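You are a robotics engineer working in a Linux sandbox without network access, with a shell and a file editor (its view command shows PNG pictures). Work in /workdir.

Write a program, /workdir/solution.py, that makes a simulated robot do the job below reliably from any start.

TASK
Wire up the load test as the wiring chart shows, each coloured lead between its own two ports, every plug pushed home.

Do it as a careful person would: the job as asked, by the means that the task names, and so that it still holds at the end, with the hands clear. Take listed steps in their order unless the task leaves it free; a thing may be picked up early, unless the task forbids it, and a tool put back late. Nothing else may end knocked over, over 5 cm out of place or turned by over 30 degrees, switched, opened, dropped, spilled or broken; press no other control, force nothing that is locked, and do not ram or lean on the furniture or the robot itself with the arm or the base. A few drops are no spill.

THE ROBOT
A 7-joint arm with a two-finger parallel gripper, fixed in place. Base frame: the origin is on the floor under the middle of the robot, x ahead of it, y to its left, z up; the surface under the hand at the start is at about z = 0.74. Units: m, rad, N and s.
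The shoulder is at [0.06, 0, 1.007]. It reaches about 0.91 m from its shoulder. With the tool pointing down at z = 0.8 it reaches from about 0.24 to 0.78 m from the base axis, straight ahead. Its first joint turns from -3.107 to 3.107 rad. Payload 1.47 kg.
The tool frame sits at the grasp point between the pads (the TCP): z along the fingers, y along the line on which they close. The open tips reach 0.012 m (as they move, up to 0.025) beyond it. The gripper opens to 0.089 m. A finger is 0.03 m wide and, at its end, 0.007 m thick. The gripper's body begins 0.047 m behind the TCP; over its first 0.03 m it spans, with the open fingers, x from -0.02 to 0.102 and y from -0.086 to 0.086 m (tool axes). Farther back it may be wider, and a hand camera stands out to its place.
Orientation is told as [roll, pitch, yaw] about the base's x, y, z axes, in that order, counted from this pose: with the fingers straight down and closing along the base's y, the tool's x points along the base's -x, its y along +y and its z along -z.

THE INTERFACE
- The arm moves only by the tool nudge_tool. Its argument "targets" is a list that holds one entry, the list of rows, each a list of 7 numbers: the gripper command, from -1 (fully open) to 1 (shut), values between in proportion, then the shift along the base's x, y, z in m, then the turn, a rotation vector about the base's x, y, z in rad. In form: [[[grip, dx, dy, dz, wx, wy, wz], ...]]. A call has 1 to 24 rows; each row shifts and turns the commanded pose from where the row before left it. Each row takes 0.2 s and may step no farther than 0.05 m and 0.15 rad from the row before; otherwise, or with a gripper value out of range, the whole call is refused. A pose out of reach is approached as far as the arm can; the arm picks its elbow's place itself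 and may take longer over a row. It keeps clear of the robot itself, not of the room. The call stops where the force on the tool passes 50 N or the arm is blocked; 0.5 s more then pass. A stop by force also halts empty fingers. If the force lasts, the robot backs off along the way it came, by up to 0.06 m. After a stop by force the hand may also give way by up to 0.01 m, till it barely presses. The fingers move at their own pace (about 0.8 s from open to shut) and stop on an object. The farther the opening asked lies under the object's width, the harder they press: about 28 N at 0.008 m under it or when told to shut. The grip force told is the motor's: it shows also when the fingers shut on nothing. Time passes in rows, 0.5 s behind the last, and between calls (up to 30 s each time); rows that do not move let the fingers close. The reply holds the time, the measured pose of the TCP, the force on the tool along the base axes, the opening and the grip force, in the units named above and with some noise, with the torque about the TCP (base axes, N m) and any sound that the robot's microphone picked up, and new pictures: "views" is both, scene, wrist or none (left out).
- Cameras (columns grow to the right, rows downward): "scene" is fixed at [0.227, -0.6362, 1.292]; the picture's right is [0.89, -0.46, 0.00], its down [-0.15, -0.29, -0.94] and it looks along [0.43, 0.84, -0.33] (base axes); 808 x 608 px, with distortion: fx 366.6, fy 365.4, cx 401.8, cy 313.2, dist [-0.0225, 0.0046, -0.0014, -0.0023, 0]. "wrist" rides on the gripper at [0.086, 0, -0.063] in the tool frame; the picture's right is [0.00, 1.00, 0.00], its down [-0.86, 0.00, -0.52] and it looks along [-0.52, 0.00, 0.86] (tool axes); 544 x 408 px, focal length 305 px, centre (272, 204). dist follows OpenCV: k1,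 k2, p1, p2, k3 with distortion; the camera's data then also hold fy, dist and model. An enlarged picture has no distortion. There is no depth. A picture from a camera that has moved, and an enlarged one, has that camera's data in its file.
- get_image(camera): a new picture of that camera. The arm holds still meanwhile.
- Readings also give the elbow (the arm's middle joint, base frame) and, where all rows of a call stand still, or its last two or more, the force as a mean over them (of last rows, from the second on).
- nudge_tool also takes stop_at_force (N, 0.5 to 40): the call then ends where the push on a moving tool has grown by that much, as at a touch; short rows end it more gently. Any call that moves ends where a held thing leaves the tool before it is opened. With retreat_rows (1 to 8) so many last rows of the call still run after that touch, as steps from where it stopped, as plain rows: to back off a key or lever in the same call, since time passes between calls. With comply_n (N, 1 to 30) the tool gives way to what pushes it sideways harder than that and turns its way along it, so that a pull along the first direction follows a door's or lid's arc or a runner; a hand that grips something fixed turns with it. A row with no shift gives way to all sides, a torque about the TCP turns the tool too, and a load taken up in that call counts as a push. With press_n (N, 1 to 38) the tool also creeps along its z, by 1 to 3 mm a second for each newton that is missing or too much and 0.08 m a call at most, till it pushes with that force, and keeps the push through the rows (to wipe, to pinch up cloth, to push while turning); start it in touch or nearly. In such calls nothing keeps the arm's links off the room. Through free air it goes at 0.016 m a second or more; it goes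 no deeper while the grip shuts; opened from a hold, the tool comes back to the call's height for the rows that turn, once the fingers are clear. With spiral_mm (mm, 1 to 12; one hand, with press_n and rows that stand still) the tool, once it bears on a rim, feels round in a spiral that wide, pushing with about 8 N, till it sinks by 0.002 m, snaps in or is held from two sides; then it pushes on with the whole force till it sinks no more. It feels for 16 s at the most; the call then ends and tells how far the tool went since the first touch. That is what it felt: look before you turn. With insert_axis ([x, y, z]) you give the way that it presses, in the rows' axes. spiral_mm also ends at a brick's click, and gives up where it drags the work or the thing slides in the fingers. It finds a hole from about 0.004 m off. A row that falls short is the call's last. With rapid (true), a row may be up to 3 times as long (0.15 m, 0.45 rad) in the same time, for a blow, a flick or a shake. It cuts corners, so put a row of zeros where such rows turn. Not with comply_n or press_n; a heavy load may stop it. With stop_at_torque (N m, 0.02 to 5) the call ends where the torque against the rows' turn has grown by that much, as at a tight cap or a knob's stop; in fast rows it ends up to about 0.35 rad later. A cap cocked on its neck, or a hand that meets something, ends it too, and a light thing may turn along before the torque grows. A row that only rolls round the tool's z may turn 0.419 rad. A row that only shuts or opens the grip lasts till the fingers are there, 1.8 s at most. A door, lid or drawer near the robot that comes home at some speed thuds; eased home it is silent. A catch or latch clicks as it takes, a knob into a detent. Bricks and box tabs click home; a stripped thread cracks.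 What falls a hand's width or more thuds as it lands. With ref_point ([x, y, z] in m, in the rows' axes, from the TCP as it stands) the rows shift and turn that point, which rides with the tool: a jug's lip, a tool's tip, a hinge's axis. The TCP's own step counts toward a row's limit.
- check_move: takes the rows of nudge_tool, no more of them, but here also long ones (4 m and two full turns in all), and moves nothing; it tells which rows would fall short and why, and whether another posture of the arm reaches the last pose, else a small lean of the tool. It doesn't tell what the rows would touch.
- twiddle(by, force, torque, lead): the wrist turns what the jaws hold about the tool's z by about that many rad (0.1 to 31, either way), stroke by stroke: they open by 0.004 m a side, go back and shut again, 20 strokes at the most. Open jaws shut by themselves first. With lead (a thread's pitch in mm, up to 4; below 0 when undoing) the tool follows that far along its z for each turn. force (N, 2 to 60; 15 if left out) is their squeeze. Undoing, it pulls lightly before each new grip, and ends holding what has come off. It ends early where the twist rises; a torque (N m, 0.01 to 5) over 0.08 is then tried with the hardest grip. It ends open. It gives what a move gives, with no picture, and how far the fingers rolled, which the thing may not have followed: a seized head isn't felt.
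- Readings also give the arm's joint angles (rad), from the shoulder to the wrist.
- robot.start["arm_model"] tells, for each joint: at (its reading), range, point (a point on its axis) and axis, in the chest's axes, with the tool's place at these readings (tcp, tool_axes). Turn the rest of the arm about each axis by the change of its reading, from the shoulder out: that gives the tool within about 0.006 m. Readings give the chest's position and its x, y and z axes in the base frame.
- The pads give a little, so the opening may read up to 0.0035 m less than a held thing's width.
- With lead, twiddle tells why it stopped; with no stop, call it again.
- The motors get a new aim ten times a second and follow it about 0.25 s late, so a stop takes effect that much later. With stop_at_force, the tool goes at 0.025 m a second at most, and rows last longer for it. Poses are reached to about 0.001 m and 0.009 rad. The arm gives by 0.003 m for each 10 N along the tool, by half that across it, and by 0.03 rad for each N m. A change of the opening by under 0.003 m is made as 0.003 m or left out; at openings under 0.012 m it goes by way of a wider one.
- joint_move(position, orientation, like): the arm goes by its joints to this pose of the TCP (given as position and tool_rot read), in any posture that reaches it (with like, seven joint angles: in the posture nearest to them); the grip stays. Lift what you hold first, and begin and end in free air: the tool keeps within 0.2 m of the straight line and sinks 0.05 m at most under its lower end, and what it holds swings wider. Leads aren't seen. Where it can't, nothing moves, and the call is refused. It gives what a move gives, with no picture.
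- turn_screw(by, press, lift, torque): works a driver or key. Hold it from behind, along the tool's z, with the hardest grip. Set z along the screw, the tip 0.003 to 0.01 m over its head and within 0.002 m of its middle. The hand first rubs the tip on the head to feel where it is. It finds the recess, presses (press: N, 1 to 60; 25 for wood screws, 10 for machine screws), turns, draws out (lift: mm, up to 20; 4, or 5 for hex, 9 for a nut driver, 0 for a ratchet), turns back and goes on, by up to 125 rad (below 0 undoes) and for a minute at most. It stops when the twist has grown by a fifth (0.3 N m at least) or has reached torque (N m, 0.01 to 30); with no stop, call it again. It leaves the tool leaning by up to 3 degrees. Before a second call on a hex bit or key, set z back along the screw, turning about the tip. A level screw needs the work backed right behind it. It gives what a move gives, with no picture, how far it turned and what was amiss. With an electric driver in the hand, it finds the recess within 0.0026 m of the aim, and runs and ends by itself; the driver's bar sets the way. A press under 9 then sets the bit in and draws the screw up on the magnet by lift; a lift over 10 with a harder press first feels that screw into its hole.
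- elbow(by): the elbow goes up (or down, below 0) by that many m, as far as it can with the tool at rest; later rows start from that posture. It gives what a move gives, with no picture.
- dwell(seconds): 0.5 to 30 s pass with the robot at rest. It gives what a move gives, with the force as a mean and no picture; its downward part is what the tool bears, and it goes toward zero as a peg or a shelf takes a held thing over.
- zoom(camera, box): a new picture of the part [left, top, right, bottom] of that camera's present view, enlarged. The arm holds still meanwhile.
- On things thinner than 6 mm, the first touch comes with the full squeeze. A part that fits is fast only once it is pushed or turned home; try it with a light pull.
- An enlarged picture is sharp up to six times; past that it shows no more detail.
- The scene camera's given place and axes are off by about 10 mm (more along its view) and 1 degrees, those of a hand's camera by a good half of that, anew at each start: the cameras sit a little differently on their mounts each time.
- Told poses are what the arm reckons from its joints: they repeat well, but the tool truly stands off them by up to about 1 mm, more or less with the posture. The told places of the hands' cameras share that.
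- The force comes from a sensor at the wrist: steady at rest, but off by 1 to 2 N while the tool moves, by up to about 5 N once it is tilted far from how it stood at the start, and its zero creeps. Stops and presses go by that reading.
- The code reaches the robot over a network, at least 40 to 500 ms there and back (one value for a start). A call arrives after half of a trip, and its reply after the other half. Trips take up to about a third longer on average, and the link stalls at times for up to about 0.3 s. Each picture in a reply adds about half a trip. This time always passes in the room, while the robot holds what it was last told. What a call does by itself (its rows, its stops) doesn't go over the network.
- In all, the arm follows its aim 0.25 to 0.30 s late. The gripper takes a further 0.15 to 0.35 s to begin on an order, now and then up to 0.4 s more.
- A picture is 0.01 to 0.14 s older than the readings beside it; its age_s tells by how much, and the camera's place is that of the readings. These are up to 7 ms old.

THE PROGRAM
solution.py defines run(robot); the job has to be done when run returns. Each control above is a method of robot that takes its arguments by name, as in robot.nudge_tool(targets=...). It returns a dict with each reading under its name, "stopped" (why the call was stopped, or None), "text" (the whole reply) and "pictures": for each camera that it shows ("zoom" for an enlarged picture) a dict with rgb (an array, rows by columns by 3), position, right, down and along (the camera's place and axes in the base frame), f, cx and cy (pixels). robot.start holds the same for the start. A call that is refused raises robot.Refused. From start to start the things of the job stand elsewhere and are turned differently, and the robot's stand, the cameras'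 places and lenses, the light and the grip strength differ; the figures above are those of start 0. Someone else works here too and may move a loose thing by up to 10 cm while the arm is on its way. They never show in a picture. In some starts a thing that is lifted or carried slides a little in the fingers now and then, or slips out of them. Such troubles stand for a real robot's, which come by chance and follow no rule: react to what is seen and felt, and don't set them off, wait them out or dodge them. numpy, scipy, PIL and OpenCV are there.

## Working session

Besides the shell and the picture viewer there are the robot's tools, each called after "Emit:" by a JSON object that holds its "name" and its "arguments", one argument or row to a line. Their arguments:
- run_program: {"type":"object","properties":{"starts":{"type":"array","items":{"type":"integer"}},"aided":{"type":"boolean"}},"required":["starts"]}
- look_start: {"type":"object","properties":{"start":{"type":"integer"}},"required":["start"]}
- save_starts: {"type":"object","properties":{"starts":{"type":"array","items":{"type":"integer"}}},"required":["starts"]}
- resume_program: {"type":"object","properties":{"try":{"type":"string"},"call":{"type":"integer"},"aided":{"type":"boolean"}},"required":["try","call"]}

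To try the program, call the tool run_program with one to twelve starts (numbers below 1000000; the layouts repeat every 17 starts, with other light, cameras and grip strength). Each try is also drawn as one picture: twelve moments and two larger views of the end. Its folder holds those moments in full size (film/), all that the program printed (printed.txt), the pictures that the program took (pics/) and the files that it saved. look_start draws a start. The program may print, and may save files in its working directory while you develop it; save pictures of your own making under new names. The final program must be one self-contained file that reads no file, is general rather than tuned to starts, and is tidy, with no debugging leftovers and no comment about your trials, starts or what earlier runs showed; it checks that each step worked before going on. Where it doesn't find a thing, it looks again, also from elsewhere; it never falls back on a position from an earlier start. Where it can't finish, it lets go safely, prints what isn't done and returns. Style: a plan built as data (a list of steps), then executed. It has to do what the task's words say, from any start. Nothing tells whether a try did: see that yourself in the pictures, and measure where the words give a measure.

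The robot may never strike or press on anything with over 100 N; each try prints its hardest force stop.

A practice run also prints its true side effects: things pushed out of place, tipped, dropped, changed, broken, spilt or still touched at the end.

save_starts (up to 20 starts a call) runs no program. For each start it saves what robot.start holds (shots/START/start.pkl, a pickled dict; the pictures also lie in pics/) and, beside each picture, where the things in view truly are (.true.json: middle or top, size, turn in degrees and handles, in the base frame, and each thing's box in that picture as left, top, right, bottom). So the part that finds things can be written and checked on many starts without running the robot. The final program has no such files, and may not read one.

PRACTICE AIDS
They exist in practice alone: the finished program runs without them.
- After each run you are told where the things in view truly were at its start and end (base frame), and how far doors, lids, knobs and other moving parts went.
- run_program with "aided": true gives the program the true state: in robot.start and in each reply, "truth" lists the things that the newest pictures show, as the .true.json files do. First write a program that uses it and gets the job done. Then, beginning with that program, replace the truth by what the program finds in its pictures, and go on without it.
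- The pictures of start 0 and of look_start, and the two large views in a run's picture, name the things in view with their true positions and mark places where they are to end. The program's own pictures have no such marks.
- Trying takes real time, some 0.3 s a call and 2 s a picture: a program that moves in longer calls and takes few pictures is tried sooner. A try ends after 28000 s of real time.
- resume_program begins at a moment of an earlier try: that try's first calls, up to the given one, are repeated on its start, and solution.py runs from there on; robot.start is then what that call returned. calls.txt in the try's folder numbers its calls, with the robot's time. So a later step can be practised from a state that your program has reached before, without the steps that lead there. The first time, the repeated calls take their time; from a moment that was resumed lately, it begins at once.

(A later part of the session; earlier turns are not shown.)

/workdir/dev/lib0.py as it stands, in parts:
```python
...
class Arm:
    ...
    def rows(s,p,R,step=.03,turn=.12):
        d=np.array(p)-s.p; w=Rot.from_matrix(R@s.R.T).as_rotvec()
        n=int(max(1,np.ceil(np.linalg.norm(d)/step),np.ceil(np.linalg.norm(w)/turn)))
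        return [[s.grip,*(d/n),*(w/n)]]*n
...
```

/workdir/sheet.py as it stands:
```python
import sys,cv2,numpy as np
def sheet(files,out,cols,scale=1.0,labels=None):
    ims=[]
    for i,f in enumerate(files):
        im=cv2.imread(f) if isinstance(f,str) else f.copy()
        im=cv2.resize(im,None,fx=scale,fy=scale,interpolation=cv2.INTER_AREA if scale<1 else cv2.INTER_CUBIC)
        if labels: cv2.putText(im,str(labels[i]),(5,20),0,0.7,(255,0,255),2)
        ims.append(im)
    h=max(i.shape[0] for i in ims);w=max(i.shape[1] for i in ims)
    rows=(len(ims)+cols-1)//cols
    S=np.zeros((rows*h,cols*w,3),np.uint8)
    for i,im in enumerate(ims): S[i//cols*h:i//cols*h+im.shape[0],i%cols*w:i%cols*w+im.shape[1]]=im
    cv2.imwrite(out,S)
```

View /workdir/v/a.png

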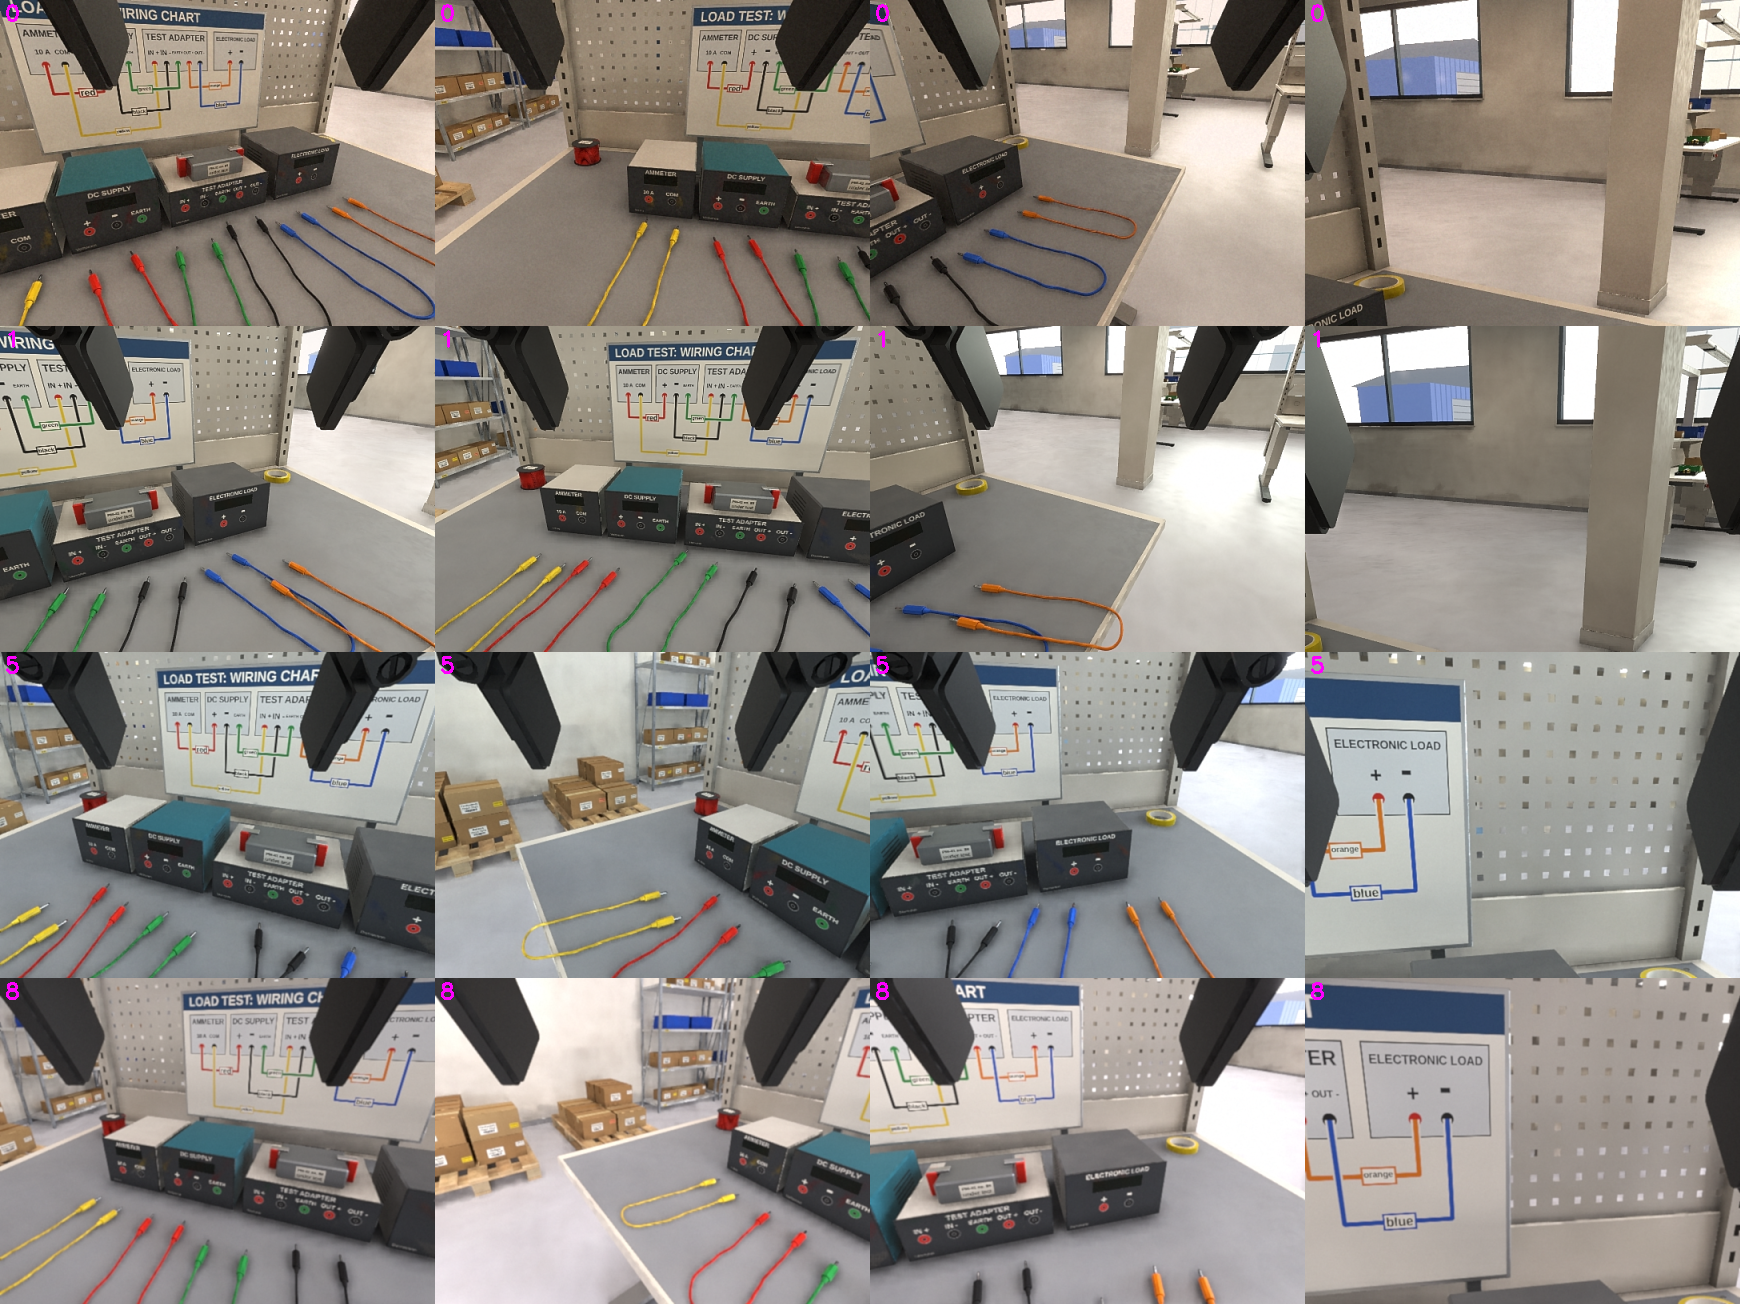

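```bash
cd /workdir; cat > dev/p1_base.py <<'E'
"""Wires up the load test: reads the chart, then plugs each lead into its two ports."""
import itertools
from dataclasses import dataclass

import cv2
import numpy as np
from scipy import ndimage
from scipy.optimize import least_squares, linear_sum_assignment
from scipy.spatial.transform import Rotation

UP = np.array([0.0, 0.0, 1.0])
BENCH_Z = 0.74
SHOULDER = np.array([0.06, 0.0, 1.007])

# The instruments' ports from left to right: instrument, label, ring colour, metres along the row.
PORTS = [
    ("ammeter", "10 A", "red", 0.0), ("ammeter", "COM", "black", 0.050),
    ("supply", "+", "red", 0.145), ("supply", "-", "black", 0.190), ("supply", "EARTH", "green", 0.235),
    ("adapter", "IN +", "red", 0.321), ("adapter", "IN -", "black", 0.363), ("adapter", "EARTH", "green", 0.405),
    ("adapter", "OUT +", "red", 0.447), ("adapter", "OUT -", "black", 0.489),
    ("load", "+", "red", 0.625), ("load", "-", "black", 0.675),
]
PORT_ALONG = np.array([port[3] for port in PORTS])
PORT_HEIGHT = 0.045


class Trouble(Exception):
    """A step did not work."""


def unit(vector):
    return vector / np.linalg.norm(vector)


def heading(angle):
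    return np.array([np.cos(angle), np.sin(angle), 0.0])


def wrap(angle):
    return (angle + np.pi) % (2 * np.pi) - np.pi


def turn(vector):
    return Rotation.from_rotvec(vector).as_matrix()


def tool_axes(yaw, tilt=0.0, lean=0.0):
    """Fingers down and tilted towards `yaw`, the camera behind them; `lean` rolls the hand about that heading."""
    return turn(UP * yaw) @ turn([lean, 0, 0]) @ turn([0, -tilt, 0]) @ np.diag([-1.0, 1.0, -1.0])


def azimuth(point):
    return np.arctan2(point[1] - SHOULDER[1], point[0] - SHOULDER[0])


class View:
    """A picture of the hand camera, with the camera's place put right by `mount` (shift, then turn)."""

    def __init__(self, picture, mount):
        self.rgb = picture["rgb"].astype(np.float32)
        self.f = picture["f"]
        self.centre = np.array([picture["cx"], picture["cy"]]) - 0.5
        self.told_place = np.array(picture["position"], float)
        self.told_axes = np.stack([picture["right"], picture["down"], picture["along"]], axis=1)
        self.remount(mount)

    def remount(self, mount):
        self.place = self.told_place + self.told_axes @ mount[:3]
        self.axes = self.told_axes @ turn(mount[3:])

    def project(self, points):
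        local = (np.asarray(points) - self.place) @ self.axes
        return self.centre + self.f * local[..., :2] / np.maximum(local[..., 2:], 1e-4)

    def shows(self, points, margin=0):
        pixels = self.project(points)
        return np.all((pixels >= margin) & (pixels <= np.array(self.rgb.shape[1::-1]) - 1 - margin), axis=-1)

    def on_plane(self, pixels, point, normal=UP):
        flat = (np.asarray(pixels, float) - self.centre) / self.f
        rays = np.concatenate([flat, np.ones_like(flat[..., :1])], axis=-1) @ self.axes.T
        return self.place + rays * (((point - self.place) @ normal) / (rays @ normal))[..., None]

    def sample(self, points, image=None, outside=0):
        pixels = self.project(points).astype(np.float32)
        return cv2.remap(self.rgb if image is None else image, pixels[..., 0], pixels[..., 1], cv2.INTER_LINEAR,
                         borderMode=cv2.BORDER_CONSTANT, borderValue=(outside,) * 3)


def grid(origin, across, down, columns, rows):
    return origin + columns[None, :, None] * across + rows[:, None, None] * down


def blur(image, sigma):
    return cv2.GaussianBlur(image, (0, 0), sigma)


def peak(score):
    """The place (column, row) of the highest score, to a fraction of a cell, and that score."""
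    row, column = np.unravel_index(np.argmax(score), score.shape)
    place = np.array([column, row], float)
    if 0 < row < score.shape[0] - 1 and 0 < column < score.shape[1] - 1:
        for axis, (a, b, c) in enumerate((score[row, column - 1:column + 2], score[row - 1:row + 2, column])):
            place[axis] += 0.5 * (a - c) / min(a - 2 * b + c, -1e-9)
    return place, float(score[row, column])


@dataclass
class Row:
    """The instruments' common front: the first port's place and the heading into the panels."""
    origin: np.ndarray
    yaw: float

    @property
    def inward(self):
        return heading(self.yaw)

    @property
    def right(self):
        return heading(self.yaw - np.pi / 2)

    def point(self, along, out=0.0, up=0.0):
        return self.origin + np.multiply.outer(along, self.right) - out * self.inward + up * UP

    def along(self, points):
        return (points - self.origin) @ self.right

    def out(self, points):
        return (self.origin - points) @ self.inward


E
cat > dev/p3_row.py <<'E'
def coloured_rings(view):
    """Small red or green spots on a dark ground, as (colour, place at the height of the ports)."""
    rgb = blur(view.rgb, 1.0)
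    rgb = rgb * np.median(rgb) / np.median(rgb.reshape(-1, 3), axis=0)
    red, green, blue = np.moveaxis(rgb, -1, 0)
    bright = rgb.max(axis=-1)
    circle = np.stack([np.cos(np.arange(16) * np.pi / 8), np.sin(np.arange(16) * np.pi / 8)], axis=1)
    spots = []
    for colour, excess, least in (("red", red - np.maximum(green, blue), 0.22),
                                  ("green", green - np.maximum(red, blue), 0.12)):
        _, _, stats, middles = cv2.connectedComponentsWithStats((excess > least * (bright + 25)).astype(np.uint8))
        for (_, _, width, height, area), middle in zip(stats[1:], middles[1:]):
            place = view.on_plane(middle, UP * (BENCH_Z + PORT_HEIGHT))
            depth = (place - view.place) @ view.axes[:, 2]
            if not 0.1 < depth < 1.1 or area < 5:
                continue
            size = 0.015 * view.f / depth
            around = ndimage.map_coordinates(bright, (middle + 1.1 * size * circle).T[::-1], order=1, mode="nearest")
            if 0.35 * size < max(width, height) < 1.6 * size and np.median(around) < 0.8 * np.median(bright):
                spots.append((colour, place))
    return spots


def match_row(spots):
    """The row that most of the spots agree with, and how many of its coloured ports were seen."""
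    wanted = [(port[2], port[3]) for port in PORTS if port[2] != "black"]
    if len(spots) < 2:
        return None, 0
    places = np.array([place for _, place in spots])
    alike = np.array([[colour == seen for seen, _ in spots] for colour, _ in wanted])
    alongs = np.array([along for _, along in wanted])
    best = (0.0, None, 0)
    for a, b in itertools.combinations(range(len(wanted)), 2):
        for i, j in itertools.product(np.flatnonzero(alike[a]), np.flatnonzero(alike[b])):
            span = places[j] - places[i]
            if abs(np.linalg.norm(span) / (alongs[b] - alongs[a]) - 1) > 0.08:
                continue
            middle = (places[i] + places[j]) / 2 - unit(span) * (alongs[a] + alongs[b]) / 2
            row = Row(middle, np.arctan2(span[1], span[0]) + np.pi / 2)
            gaps = np.linalg.norm(row.point(alongs)[:, None] - places, axis=-1)
            gaps = np.where(alike, gaps, 1.0).min(axis=1)
            score = np.maximum(0, 1 - (gaps / 0.03) ** 2).sum()
            if score > best[0] and row.out(SHOULDER) > 0.3:
                best = (score, row, int((gaps < 0.025).sum()))
    return best[1:]


E
cat > dev/t2.py <<'E'
import pickle
exec(open('dev/p1_base.py').read()+open('dev/p3_row.py').read())
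for i in range(12):
    log=pickle.load(open(f'runs/005_start{i}/log.pkl','rb'))
    sp=[];o=[]
    for t,r in log[1:4]:
        s=coloured_rings(View(r['pictures']['wrist'],np.zeros(6))); sp+=s
        row,n=match_row(sp); o.append((len(s),n))
    print(i,o,row.origin.round(3),np.degrees(row.yaw).round(1),'out',row.out(SHOULDER).round(3),'along',row.along(SHOULDER).round(3),'reach',[np.linalg.norm((row.point(a,.025)-SHOULDER)[:2]).round(3) for a in (0,.675)], sorted((c[0],round(row.along(p)*1000),round(row.out(p)*1000)) for c,p in sp if row.along(p)>.55))
E
python3 dev/t2.py
```

```text
0 [(7, 6), (4, 7), (3, 7)] [0.364 0.582 0.785] 44.8 out 0.625 along 0.199 reach [np.float64(0.632), np.float64(0.766)] [('r', 624, -3), ('r', 634, 0)]
1 [(5, 5), (7, 7), (1, 7)] [0.222 0.732 0.785] 44.5 out 0.628 along 0.409 reach [np.float64(0.728), np.float64(0.659)] [('r', 618, -1), ('r', 625, 0), ('r', 629, 5)]
2 [(5, 5), (7, 7), (0, 7)] [0.246 0.763 0.785] 45.1 out 0.671 along 0.407 reach [np.float64(0.764), np.float64(0.699)] [('r', 616, 0), ('r', 623, -2)]
3 [(6, 5), (7, 7), (1, 7)] [0.197 0.714 0.785] 45.6 out 0.606 along 0.402 reach [np.float64(0.707), np.float64(0.642)] [('r', 613, 0), ('r', 615, 0), ('r', 620, -3)]
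4 [(4, 4), (7, 7), (1, 7)] [0.21  0.73  0.785] 44.8 out 0.62 along 0.412 reach [np.float64(0.724), np.float64(0.651)] [('r', 618, 13), ('r', 621, 3), ('r', 622, -7)]
5 [(8, 7), (4, 7), (4, 7)] [0.593 0.416 0.785] 1.0 out 0.54 along 0.407 reach [np.float64(0.657), np.float64(0.581)] [('r', 609, 5), ('r', 617, -2)]
6 [(6, 6), (3, 6), (4, 7)] [0.601 0.518 0.785] 0.1 out 0.542 along 0.516 reach [np.float64(0.731), np.float64(0.541)] [('r', 618, 0)]
7 [(4, 4), (7, 7), (1, 7)] [0.133 0.773 0.785] 44.9 out 0.597 along 0.496 reach [np.float64(0.757), np.float64(0.599)] [('r', 609, 3), ('r', 610, 0), ('r', 704, 197)]
8 [(6, 6), (3, 6), (4, 7)] [0.602 0.52  0.785] 0.4 out 0.546 along 0.516 reach [np.float64(0.733), np.float64(0.544)] [('r', 619, 2)]
9 [(4, 4), (7, 7), (1, 7)] [0.137 0.787 0.785] 45.4 out 0.614 along 0.498 reach [np.float64(0.772), np.float64(0.615)] [('r', 615, 3), ('r', 617, -1), ('r', 669, 154)]
10 [(6, 6), (2, 6), (6, 7)] [0.608 0.413 0.785] -0.5 out 0.544 along 0.418 reach [np.float64(0.666), np.float64(0.579)] [('r', 618, 0)]
11 [(4, 4), (7, 7), (0, 7)] [0.18  0.762 0.785] 45.3 out 0.626 along 0.451 reach [np.float64(0.751), np.float64(0.641)] [('r', 621, 0), ('r', 623, 5)]
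```

```bash
cd /workdir; cat > dev/p2_hand.py <<'E'
CAMERA_PLACE = np.array([0.086, 0.0, -0.064])
CAMERA_ALONG = unit(np.array([-0.517, 0.0, 0.856]))
FULL_OPENING = 0.089
WRIST_SWING = np.radians(15)


@dataclass
class Pose:
    """A pose of the tool."""
    place: np.ndarray
    axes: np.ndarray

    def shifted(self, shift):
        return Pose(self.place + shift, self.axes)

    def at_height(self, z):
        return self.shifted(UP * (z - self.place[2]))

    @property
    def twist(self):
        """How far the tool's heading is turned from the direction in which the arm points."""
        return wrap(np.arctan2(-self.axes[1, 0], -self.axes[0, 0]) - azimuth(self.place))

    @property
    def slack(self):
        """How much farther the arm could stretch."""
        flange = self.place - 0.247 * self.axes[:, 2] - SHOULDER
        return 0.657 - np.hypot(np.hypot(*(flange @ self.axes[:, :2])) - 0.076, flange @ self.axes[:, 2])


def looking_at(target, distance, axes):
    return Pose(target - axes @ (CAMERA_PLACE + distance * CAMERA_ALONG), axes)


class Hand:
    """The robot's controls, in terms of poses and views."""

    def __init__(self, robot):
        self.robot = robot
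        self.grip = -1.0
        self.mount = np.zeros(6)
        self.note(robot.start)

    def note(self, reply):
        self.reply = reply
        self.pose = Pose(np.array(reply["position"], float),
                         Rotation.from_euler("xyz", reply["tool_rot"]).as_matrix() @ tool_axes(0.0))
        self.force = np.array(reply["contact_force"], float)
        self.opening = reply["opening"]
        self.side = 1 if reply["joint angles"][6] > 0 else -1
        return reply["stopped"]

    def rows(self, poses, step, swing=0.12):
        rows, last = [], self.pose
        for pose in poses:
            shift = pose.place - last.place
            spin = Rotation.from_matrix(pose.axes @ last.axes.T).as_rotvec()
            count = int(max(1, np.ceil(np.linalg.norm(shift) / step), np.ceil(np.linalg.norm(spin) / swing)))
            rows += [[self.grip] + (np.concatenate([shift, spin]) / count).tolist()] * count
            last = pose
        return rows

    def send(self, rows, **options):
        """Runs rows and returns why they were stopped, or None."""
        for first in range(0, len(rows), 24):
            if stopped := self.note(self.robot.nudge_tool(targets=[rows[first:first + 24]], **options)):
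                return stopped
        return None

    def move(self, *poses, step=0.04, **options):
        return self.send(self.rows(poses, step), **options)

    def rest(self, rows=1):
        self.send([[self.grip] + [0.0] * 6] * rows)

    def aim_jaws(self, opening):
        self.grip = float(np.clip(1 - 2 * opening / FULL_OPENING, -1, 1))

    def set_jaws(self, opening):
        self.aim_jaws(opening)
        self.rest()

    def reaches(self, *poses):
        return "would fall short" not in self.robot.check_move(targets=[self.rows(poses, 4.0, 3.2)])

    def side_for(self, poses):
        """The side of its range on which the last joint can follow these poses."""
        excess = {side: max(-side * pose.twist for pose in poses) for side in (-1, 1)}
        return self.side if excess[self.side] < max(WRIST_SWING, excess[-self.side]) else -self.side

    def take_posture(self, side, near):
        """Goes high over the bench and there turns the last joint to this side, with the elbow up."""
        bearing = azimuth(near)
        high = Pose(SHOULDER + 0.36 * heading(bearing), tool_axes(bearing + side * 0.45, 0.15))
        self.move(self.pose.at_height(max(self.pose.place[2], 0.97)))
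        angles = Rotation.from_matrix(high.axes @ tool_axes(0.0).T).as_euler("xyz")
        self.note(self.robot.joint_move(position=high.place.tolist(), orientation=angles.tolist(),
                                        like=[float(bearing), -0.3, 0.0, 2.2, 0.0, 1.0, side * 2.7]))

    def travel(self, pose, then=(), floor=0.0):
        """Takes the empty hand to a pose, not below `floor`, in a posture that suits the poses that follow."""
        side = self.side_for([pose, *then])
        if side != self.side:
            self.take_posture(side, pose.place)
        elif self.reply["elbow"][2] < 1.1:
            self.note(self.robot.elbow(by=0.25))
        for retry in (True, False):
            start = self.pose.at_height(max(self.pose.place[2], floor))
            self.move(start, pose.at_height(max(pose.place[2], floor)), pose)
            if np.linalg.norm(self.pose.place - pose.place) < 0.01 and (self.pose.axes * pose.axes).sum() > 2.995:
                return
            if retry:
                self.take_posture(1 if pose.twist > 0 else -1, pose.place)
        raise Trouble("the arm does not reach a pose")

    def look(self):
        return View(self.robot.get_image(camera="wrist")["pictures"]["wrist"], self.mount)

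    def zoom(self, middle, times):
        half = np.array([272, 204]) / times
        middle = np.clip(middle, half, 2 * np.array([272, 204]) - half)
        box = np.concatenate([middle - half, middle + half]).round().astype(int).tolist()
        return View(self.robot.zoom(camera="wrist", box=box)["pictures"]["zoom"], self.mount)


E
cat >> dev/p3_row.py <<'E'
def find_row(hand):
    """Looks round until the whole row of ports has been seen."""
    spots, row, count = [], None, 0
    for radius, height in ((0.30, 1.08), (0.36, 1.02)):
        for bearing in np.radians([20, 55, -15, 90, -50]):
            place = SHOULDER + radius * heading(bearing - hand.side * 0.26)
            hand.travel(Pose(place, tool_axes(bearing, 0.6)).at_height(height))
            spots += coloured_rings(hand.look())
            row, count = match_row(spots)
            if count == 7:
                return row
    if count < 5:
        raise Trouble("the instruments were not found")
    return row


E
cat > dev/harness.py <<'E'


import pickle as _pickle, builtins as _b, traceback as _tb, time as _time
LOG = []
_out = open('out.txt', 'w')
def print(*a, **k):
    _b.print(*a, file=_out, **k); _out.flush()
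class Recorder:
    def __init__(s, robot):
        s._r = robot; s.start = robot.start; s.Refused = robot.Refused; s.n = 0
        LOG.append(('start', {}, robot.start))
    def __getattr__(s, name):
        def call(**k):
            r = getattr(s._r, name)(**k); s.n += 1
            LOG.append((name, k, r))
            if 'position' in r and name != 'get_image':
                o = {a: b for a, b in k.items() if a != 'targets'}
                d = np.round(np.sum(k['targets'][0], 0)[1:4] * 1000, 1) if 'targets' in k else ''
                print(f'   [{len(LOG)-1}] t={r["clock"]} {name[:5]} {d} {o or ""} -> {r["position"]} {r["tool_rot"]} F{r["contact_force"]} o{r["opening"]} g{r["finger_force"]} q7={r["joint angles"][6]} ez={r["elbow"][2]} {r["stopped"] or ""}', *[l for l in r['text'].split('\n') if l.split(':')[0] not in ('clock','position','tool_rot','contact_force','torque','opening','finger_force','joint angles','elbow','chest position','chest axes') and not l.startswith('joints allow') and l != r['stopped']])
            else:
                print(f'   [{len(LOG)-1}] {name}', k.get('box', ''), r['text'][:200] if name == 'check_move' else '')
            return r
        return call
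_run = run
def run(robot):
    t = _time.time()
    try:
        _run(Recorder(robot))
    except Exception:
        print(_tb.format_exc()); _b.print('CRASH', _tb.format_exc()[-300:])
    finally:
        print('real', _time.time() - t)
        _pickle.dump(LOG, open('log.pkl', 'wb'))
E
cat > dev/x1.py <<'E'
def run(robot):
    hand=Hand(robot)
    row=find_row(hand)
    print('row',row)
    r=np.radians
    looks=[(0.33,0.42,0,45,0),(0.10,0.24,0,12,0),(0.10,0.24,28,40,0),(0.2,0.2,-20,20,25),(0.36,0.22,-25,45,0),(0.40,0.22,0,12,0),(0.45,0.22,0,25,-25),(0.57,0.24,20,20,0),(0.6,0.24,-25,40,0),(0.62,0.24,0,12,0)]
    for al,d,y,t,l in looks:
        hand.travel(looking_at(row.point(al),d,tool_axes(row.yaw+r(y),r(t),r(l))))
        v=hand.look()
        if al==.4:
            for k in (6,7,8): hand.zoom(v.project(row.point(PORT_ALONG[k])),6)
    hand.travel(looking_at(row.point(.33,-.22,.25),.5,tool_axes(row.yaw,r(65))))
    hand.look()
    hand.travel(looking_at(row.point(.33,.15,-.04),.25,tool_axes(row.yaw,r(-10))))
    for o in (.089,.05,.024,.0125):
        hand.set_jaws(o); hand.look()
    hand.zoom([272,300],3)
    for al in (0.05,0.35,0.62):
        hand.travel(looking_at(row.point(al,.15,-.04),.30,tool_axes(row.yaw,r(-10))))
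        hand.look()
E
cat dev/p1_base.py dev/p2_hand.py dev/p3_row.py dev/x1.py dev/harness.py > solution.py
```

```text
(no output)
```

Emit:
{"name": "run_program", "arguments": {
  "starts": [0,9,14,15],
  "aided": true
}}

```text
start 0: the program ran to its end; ended at 107 s after 55 calls; force stops 0; side effects: none; picture: runs/006_start0/film.png
truly, at the start (base frame, m): red lead middle [0.355, 0.283, 0.742]; red plug middle [0.398, 0.419, 0.746], turned -31.0 degrees; red plug middle [0.456, 0.383, 0.746], turned -31.0 degrees; yellow lead middle [0.223, 0.435, 0.742]; yellow plug middle [0.313, 0.545, 0.746], turned -53.0 degrees; yellow plug middle [0.354, 0.491, 0.746], turned -53.0 degrees; black lead middle [0.501, 0.144, 0.742]; black plug middle [0.59, 0.255, 0.746], turned -52.0 degrees; black plug middle [0.631, 0.201, 0.746], turned -52.0 degrees; green lead middle [0.404, 0.202, 0.742]; green plug middle [0.488, 0.317, 0.746], turned -50.0 degrees; green plug middle [0.532, 0.264, 0.746], turned -50.0 degrees; orange lead middle [0.688, -0.087, 0.742]; orange plug middle [0.739, 0.047, 0.746], turned -35.0 degrees; orange plug middle [0.795, 0.008, 0.746], turned -35.0 degrees; blue lead middle [0.584, 0.017, 0.742]
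truly, at the end (base frame, m): red lead middle [0.355, 0.283, 0.742]; red plug middle [0.398, 0.419, 0.746], turned -31.0 degrees; red plug middle [0.456, 0.383, 0.746], turned -31.0 degrees; yellow lead middle [0.223, 0.435, 0.742]; yellow plug middle [0.313, 0.545, 0.746], turned -53.0 degrees; yellow plug middle [0.354, 0.491, 0.746], turned -53.0 degrees; black lead middle [0.501, 0.144, 0.742]; black plug middle [0.59, 0.255, 0.746], turned -52.0 degrees; black plug middle [0.631, 0.201, 0.746], turned -52.0 degrees; green lead middle [0.404, 0.202, 0.742]; green plug middle [0.488, 0.317, 0.746], turned -50.0 degrees; green plug middle [0.532, 0.264, 0.746], turned -50.0 degrees; orange lead middle [0.688, -0.087, 0.742]; orange plug middle [0.739, 0.047, 0.746], turned -35.0 degrees; orange plug middle [0.795, 0.008, 0.746], turned -35.0 degrees; blue lead middle [0.584, 0.017, 0.742]

start 9: the program ran to its end; ended at 71 s after 51 calls; force stops 0; side effects: none; picture: runs/006_start9/film.png
truly, at the start (base frame, m): red lead middle [0.131, 0.354, 0.743]; red plug middle [0.159, 0.498, 0.746], turned -25.0 degrees; red plug middle [0.221, 0.458, 0.747], turned -22.0 degrees; yellow lead middle [0.05, 0.572, 0.742]; yellow plug middle [0.125, 0.693, 0.746], turned -46.0 degrees; yellow plug middle [0.173, 0.644, 0.746], turned -46.0 degrees; black lead middle [0.221, 0.377, 0.743]; black plug middle [0.337, 0.459, 0.746], turned -68.0 degrees; black plug middle [0.362, 0.396, 0.746], turned -68.0 degrees; green lead middle [0.13, 0.505, 0.743]; green plug middle [0.234, 0.599, 0.746], turned -62.0 degrees; green plug middle [0.265, 0.539, 0.746], turned -63.0 degrees; orange lead middle [0.427, 0.125, 0.743]; orange plug middle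 [0.531, 0.23, 0.746], turned -58.0 degrees; orange plug middle [0.557, 0.165, 0.746], turned -52.0 degrees; blue lead middle [0.403, 0.161, 0.744]
truly, at the end (base frame, m): red lead middle [0.131, 0.354, 0.743]; red plug middle [0.159, 0.498, 0.746], turned -25.0 degrees; red plug middle [0.221, 0.458, 0.747], turned -22.0 degrees; yellow lead middle [0.05, 0.572, 0.742]; yellow plug middle [0.125, 0.693, 0.746], turned -46.0 degrees; yellow plug middle [0.173, 0.644, 0.746], turned -46.0 degrees; black lead middle [0.221, 0.377, 0.743]; black plug middle [0.337, 0.459, 0.746], turned -68.0 degrees; black plug middle [0.362, 0.396, 0.746], turned -68.0 degrees; green lead middle [0.13, 0.505, 0.743]; green plug middle [0.234, 0.599, 0.746], turned -62.0 degrees; green plug middle [0.265, 0.539, 0.746], turned -63.0 degrees; orange lead middle [0.427, 0.125, 0.743]; orange plug middle [0.531, 0.23, 0.746], turned -58.0 degrees; orange plug middle [0.557, 0.165, 0.746], turned -52.0 degrees; blue lead middle [0.403, 0.161, 0.744]

start 14: the program ran to its end; ended at 78 s after 51 calls; force stops 0; side effects: none; picture: runs/006_start14/film.png
truly, at the start (base frame, m): red lead middle [0.453, 0.071, 0.742]; red plug middle [0.582, 0.012, 0.746], turned -128.0 degrees; red plug middle [0.54, -0.041, 0.746], turned -128.0 degrees; yellow lead middle [0.37, 0.104, 0.743]; yellow plug middle [0.487, 0.184, 0.746], turned -69.0 degrees; yellow plug middle [0.513, 0.118, 0.747], turned -73.0 degrees; black lead middle [0.432, -0.268, 0.742]; black plug middle [0.574, -0.259, 0.746], turned -100.0 degrees; black plug middle [0.562, -0.326, 0.746], turned -100.0 degrees; green lead middle [0.379, -0.154, 0.742]; green plug middle [0.521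, -0.145, 0.746], turned -100.0 degrees; green plug middle [0.509, -0.212, 0.746], turned -100.0 degrees; orange lead middle [0.393, -0.596, 0.742]; orange plug middle [0.513, -0.52, 0.746], turned -71.0 degrees; orange plug middle [0.534, -0.585, 0.746], turned -71.0 degrees; blue lead middle [0.467, -0.442, 0.742]
truly, at the end (base frame, m): red lead middle [0.453, 0.071, 0.742]; red plug middle [0.582, 0.012, 0.746], turned -128.0 degrees; red plug middle [0.54, -0.041, 0.746], turned -128.0 degrees; yellow lead middle [0.37, 0.104, 0.743]; yellow plug middle [0.487, 0.184, 0.746], turned -69.0 degrees; yellow plug middle [0.513, 0.118, 0.747], turned -73.0 degrees; black lead middle [0.432, -0.268, 0.742]; black plug middle [0.574, -0.259, 0.746], turned -100.0 degrees; black plug middle [0.562, -0.326, 0.746], turned -100.0 degrees; green lead middle [0.379, -0.154, 0.742]; green plug middle [0.521, -0.145, 0.746], turned -100.0 degrees; green plug middle [0.509, -0.212, 0.746], turned -100.0 degrees; orange lead middle [0.393, -0.596, 0.742]; orange plug middle [0.513, -0.52, 0.746], turned -71.0 degrees; orange plug middle [0.534, -0.585, 0.746], turned -71.0 degrees; blue lead middle [0.467, -0.442, 0.742]

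start 15: the program ran to its end; ended at 18 s after 10 calls; force stops 0; side effects: none; picture: runs/006_start15/film.png
truly, at the start (base frame, m): red lead middle [0.185, 0.326, 0.742]; red plug middle [0.229, 0.461, 0.746], turned -32.0 degrees; red plug middle [0.287, 0.425, 0.746], turned -32.0 degrees; yellow lead middle [0.12, 0.394, 0.742]; yellow plug middle [0.124, 0.537, 0.746], turned -15.0 degrees; yellow plug middle [0.19, 0.518, 0.746], turned -15.0 degrees; black lead middle [0.385, 0.181, 0.742]; black plug middle [0.445, 0.309, 0.746], turned -39.0 degrees; black plug middle [0.498, 0.267, 0.746], turned -39.0 degrees; green lead middle [0.292, 0.369, 0.742]; green plug middle [0.345, 0.507, 0.746], turned -63.0 degrees; green plug middle [0.377, 0.447, 0.746], turned -63.0 degrees; orange lead middle [0.581, -0.032, 0.742]; orange plug middle [0.633, 0.1, 0.746], turned -35.0 degrees; orange plug middle [0.688, 0.061, 0.746], turned -35.0 degrees; blue lead middle [0.455, 0.117, 0.742]
truly, at the end (base frame, m): red lead middle [0.185, 0.326, 0.742]; red plug middle [0.229, 0.461, 0.746], turned -32.0 degrees; red plug middle [0.287, 0.425, 0.746], turned -32.0 degrees; yellow lead middle [0.12, 0.394, 0.742]; yellow plug middle [0.124, 0.537, 0.746], turned -15.0 degrees; yellow plug middle [0.19, 0.518, 0.746], turned -15.0 degrees; black lead middle [0.385, 0.181, 0.742]; black plug middle [0.445, 0.309, 0.746], turned -39.0 degrees; black plug middle [0.498, 0.267, 0.746], turned -39.0 degrees; green lead middle [0.292, 0.369, 0.742]; green plug middle [0.345, 0.507, 0.746], turned -63.0 degrees; green plug middle [0.377, 0.447, 0.746], turned -63.0 degrees; orange lead middle [0.581, -0.032, 0.742]; orange plug middle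 [0.633, 0.1, 0.746], turned -35.0 degrees; orange plug middle [0.688, 0.061, 0.746], turned -35.0 degrees; blue lead middle [0.455, 0.117, 0.742]
CRASH    hand.travel(looking_at(row.point(al),d,tool_axes(row.yaw+r(y),r(t),r(l))))
    ~~~~~~~~~~~^^^^^^^^^^^^^^^^^^^^^^^^^^^^^^^^^^^^^^^^^^^^^^^^^^^^^^^^^^^^^^^
  File "solution.py", line 245, in travel
    raise Trouble("the arm does not reach a pose")
<run_path>.Trouble: the arm does not reach a pose
```

```bash
cd /workdir; cut -c1-260 runs/006_start15/out.txt | head -14; python3 -c "
import pickle
for e in pickle.load(open('runs/006_start15/log.pkl','rb')):
    if 'joint angles' in e[2]: print(e[0],e[2]['joint angles'])
"; grep -c joint runs/006_start*/out.txt; grep -E "joint|stopped|elbow" runs/006_start0/out.txt | cut -c1-60,200-400
```

```text
   [1] t=2.5 nudge [-85.1  59.7 -21.9]  -> [0.3589, 0.0264, 1.0796] [-0.002, -0.604, 0.347] F[-0.1, 0.0, 0.2] o0.0889 g0.0 q7=1.925 ez=1.093 
   [2] get_image  
   [3] t=3.5 elbow  {'by': 0.25} -> [0.359, 0.0265, 1.0797] [0.0, -0.602, 0.346] F[0.2, -0.3, 0.2] o0.0889 g0.1 q7=1.927 ez=1.093  out of reach, approached as far as the arm can: row 1
   [4] t=5.7 nudge [-69.5 166.7   0.3]  -> [0.2886, 0.1937, 1.0797] [0.005, -0.595, 0.956] F[0.1, -0.1, -0.1] o0.0889 g0.1 q7=1.745 ez=1.029 
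   [5] get_image  
row Row(origin=array([0.23004398, 0.67574575, 0.785     ]), yaw=np.float64(0.7887731587696468))
   [6] t=6.7 elbow  {'by': 0.25} -> [0.2888, 0.1932, 1.0796] [0.007, -0.595, 0.953] F[0.0, 0.1, 0.1] o0.0889 g0.0 q7=1.745 ez=1.03  out of reach, approached as far as the arm can: row 1
   [7] t=7.9 nudge [ -37.2   35.9 -178.4]  -> [0.2764, 0.2057, 1.0184] [-0.008, -0.662, 0.909] F[-0.2, 0.1, -0.5] o0.0889 g0.1 q7=1.904 ez=0.9281  out of reach, approached as far as the arm can: row 3 (row 3: the arm would meet the robot's body; short by 0.011
   [8] t=8.7 nudge [0. 0. 0.]  -> [0.2765, 0.2058, 1.0188] [-0.007, -0.662, 0.909] F[0.0, 0.1, -0.4] o0.0889 g0.2 q7=1.902 ez=0.929  mean force: [-0.07, 0.01, -0.45]
   [9] t=15.5 joint  {'position': [0.2909047740211533, 0.2761937460085585, 1.007], 'orientation': [2.7755575615628914e-17, -0.1499999999999999, 0.4244718458105319], 'like': [0.8744718458105318, -0.3, 0.0, 2.2, 0.0, 1.0, -2.7]} -> [0.2905, 0.2763, 1.0063] [-0.0
   [10] t=18.2 nudge [ -38.9  -47.2 -105.1]  -> [0.2563, 0.2353, 0.9138] [0.019, -0.712, 0.731] F[-0.6, -0.2, -0.2] o0.0889 g0.1 q7=-2.121 ez=1.1078  out of reach, approached as far as the arm can: row 8 (row 8: joint 4 at its end (1 is at the shoulder); short
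Traceback (most recent call last):
  File "solution.py", line 367, in run
    _run(Recorder(robot))
start [-1.56, -0.791, 0.946, 1.92, 0.621, 1.721, 2.461]
nudge_tool [-1.25, -1.436, 0.461, 2.627, 1.08, 1.723, 1.925]
elbow [-1.25, -1.435, 0.463, 2.623, 1.079, 1.724, 1.927]
nudge_tool [-1.136, -1.658, 0.419, 2.578, 1.241, 2.196, 1.745]
elbow [-1.136, -1.656, 0.419, 2.578, 1.241, 2.194, 1.745]
nudge_tool [-1.061, -2.0, 0.466, 2.836, 1.415, 2.218, 1.904]
nudge_tool [-1.063, -1.997, 0.466, 2.834, 1.415, 2.22, 1.902]
joint_move [0.984, -0.508, -0.058, 2.436, -0.115, 1.082, -2.59]
nudge_tool [1.447, -1.339, -0.859, 3.163, -1.464, 0.838, -2.121]
runs/006_start0/out.txt:5
runs/006_start14/out.txt:2
runs/006_start15/out.txt:2
runs/006_start9/out.txt:3
   [6] t=13.8 joint  {'position': [0.39351520464311984, 0.131.0, 2.7]} -> [0.3931, 0.1357, 1.0063] [0.0, -0.15, 0.834] F[-0.1, 0.0, -0.1] o0.0889 g0.2 q7=2.541 ez=1.288 
   [14] t=32.3 joint  {'position': [0.3272732302188505, 0.24, -2.7]} -> [0.3268, 0.2415, 1.0071] [-0.003, -0.152, 0.286] F[-0.1, -0.1, -0.3] o0.0889 g0.1 q7=-2.552 ez=1.2879 
   [20] t=48.0 joint  {'position': [0.3865333681430484, 0.15.3, 0.0, 2.2, 0.0, 1.0, 2.7]} -> [0.3869, 0.1517, 1.007] [0.002, -0.154, 0.885] F[0.1, 0.1, -0.1] o0.0889 g0.0 q7=2.534 ez=1.288 
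   [47] t=89.9 joint  {'position': [0.22517747008251593, 0.3.3, 0.0, 2.2, 0.0, 1.0, -2.7]} -> [0.2251, 0.3197, 1.0072] [0.0, -0.148, 0.646] F[-0.3, -0.1, -0.1] o0.0122 g0.1 q7=-2.637 ez=1.2891 
   [51] t=100.8 joint  {'position': [0.3855057015404218, 0.1.0, 2.7]} -> [0.3859, 0.1539, 1.007] [0.0, -0.15, 0.892] F[-0.2, 0.2, -0.1] o0.0122 g0.0 q7=2.538 ez=1.2879 
```

```bash
cd /workdir; python3 -c "
from sheet import *
import pickle
ims=[];lab=[]
for i in (0,):
    log=pickle.load(open(f'runs/006_start{i}/log.pkl','rb'))
    for n,(t,k,r) in enumerate(log):
        if n<6: continue
        for c,p in r.get('pictures',{}).items(): ims.append(p['rgb'][::-1,::-1,::-1]); lab.append(n)
sheet(ims,'v/a.png',5,0.7,lab)
"
```

```text
(no output)
```

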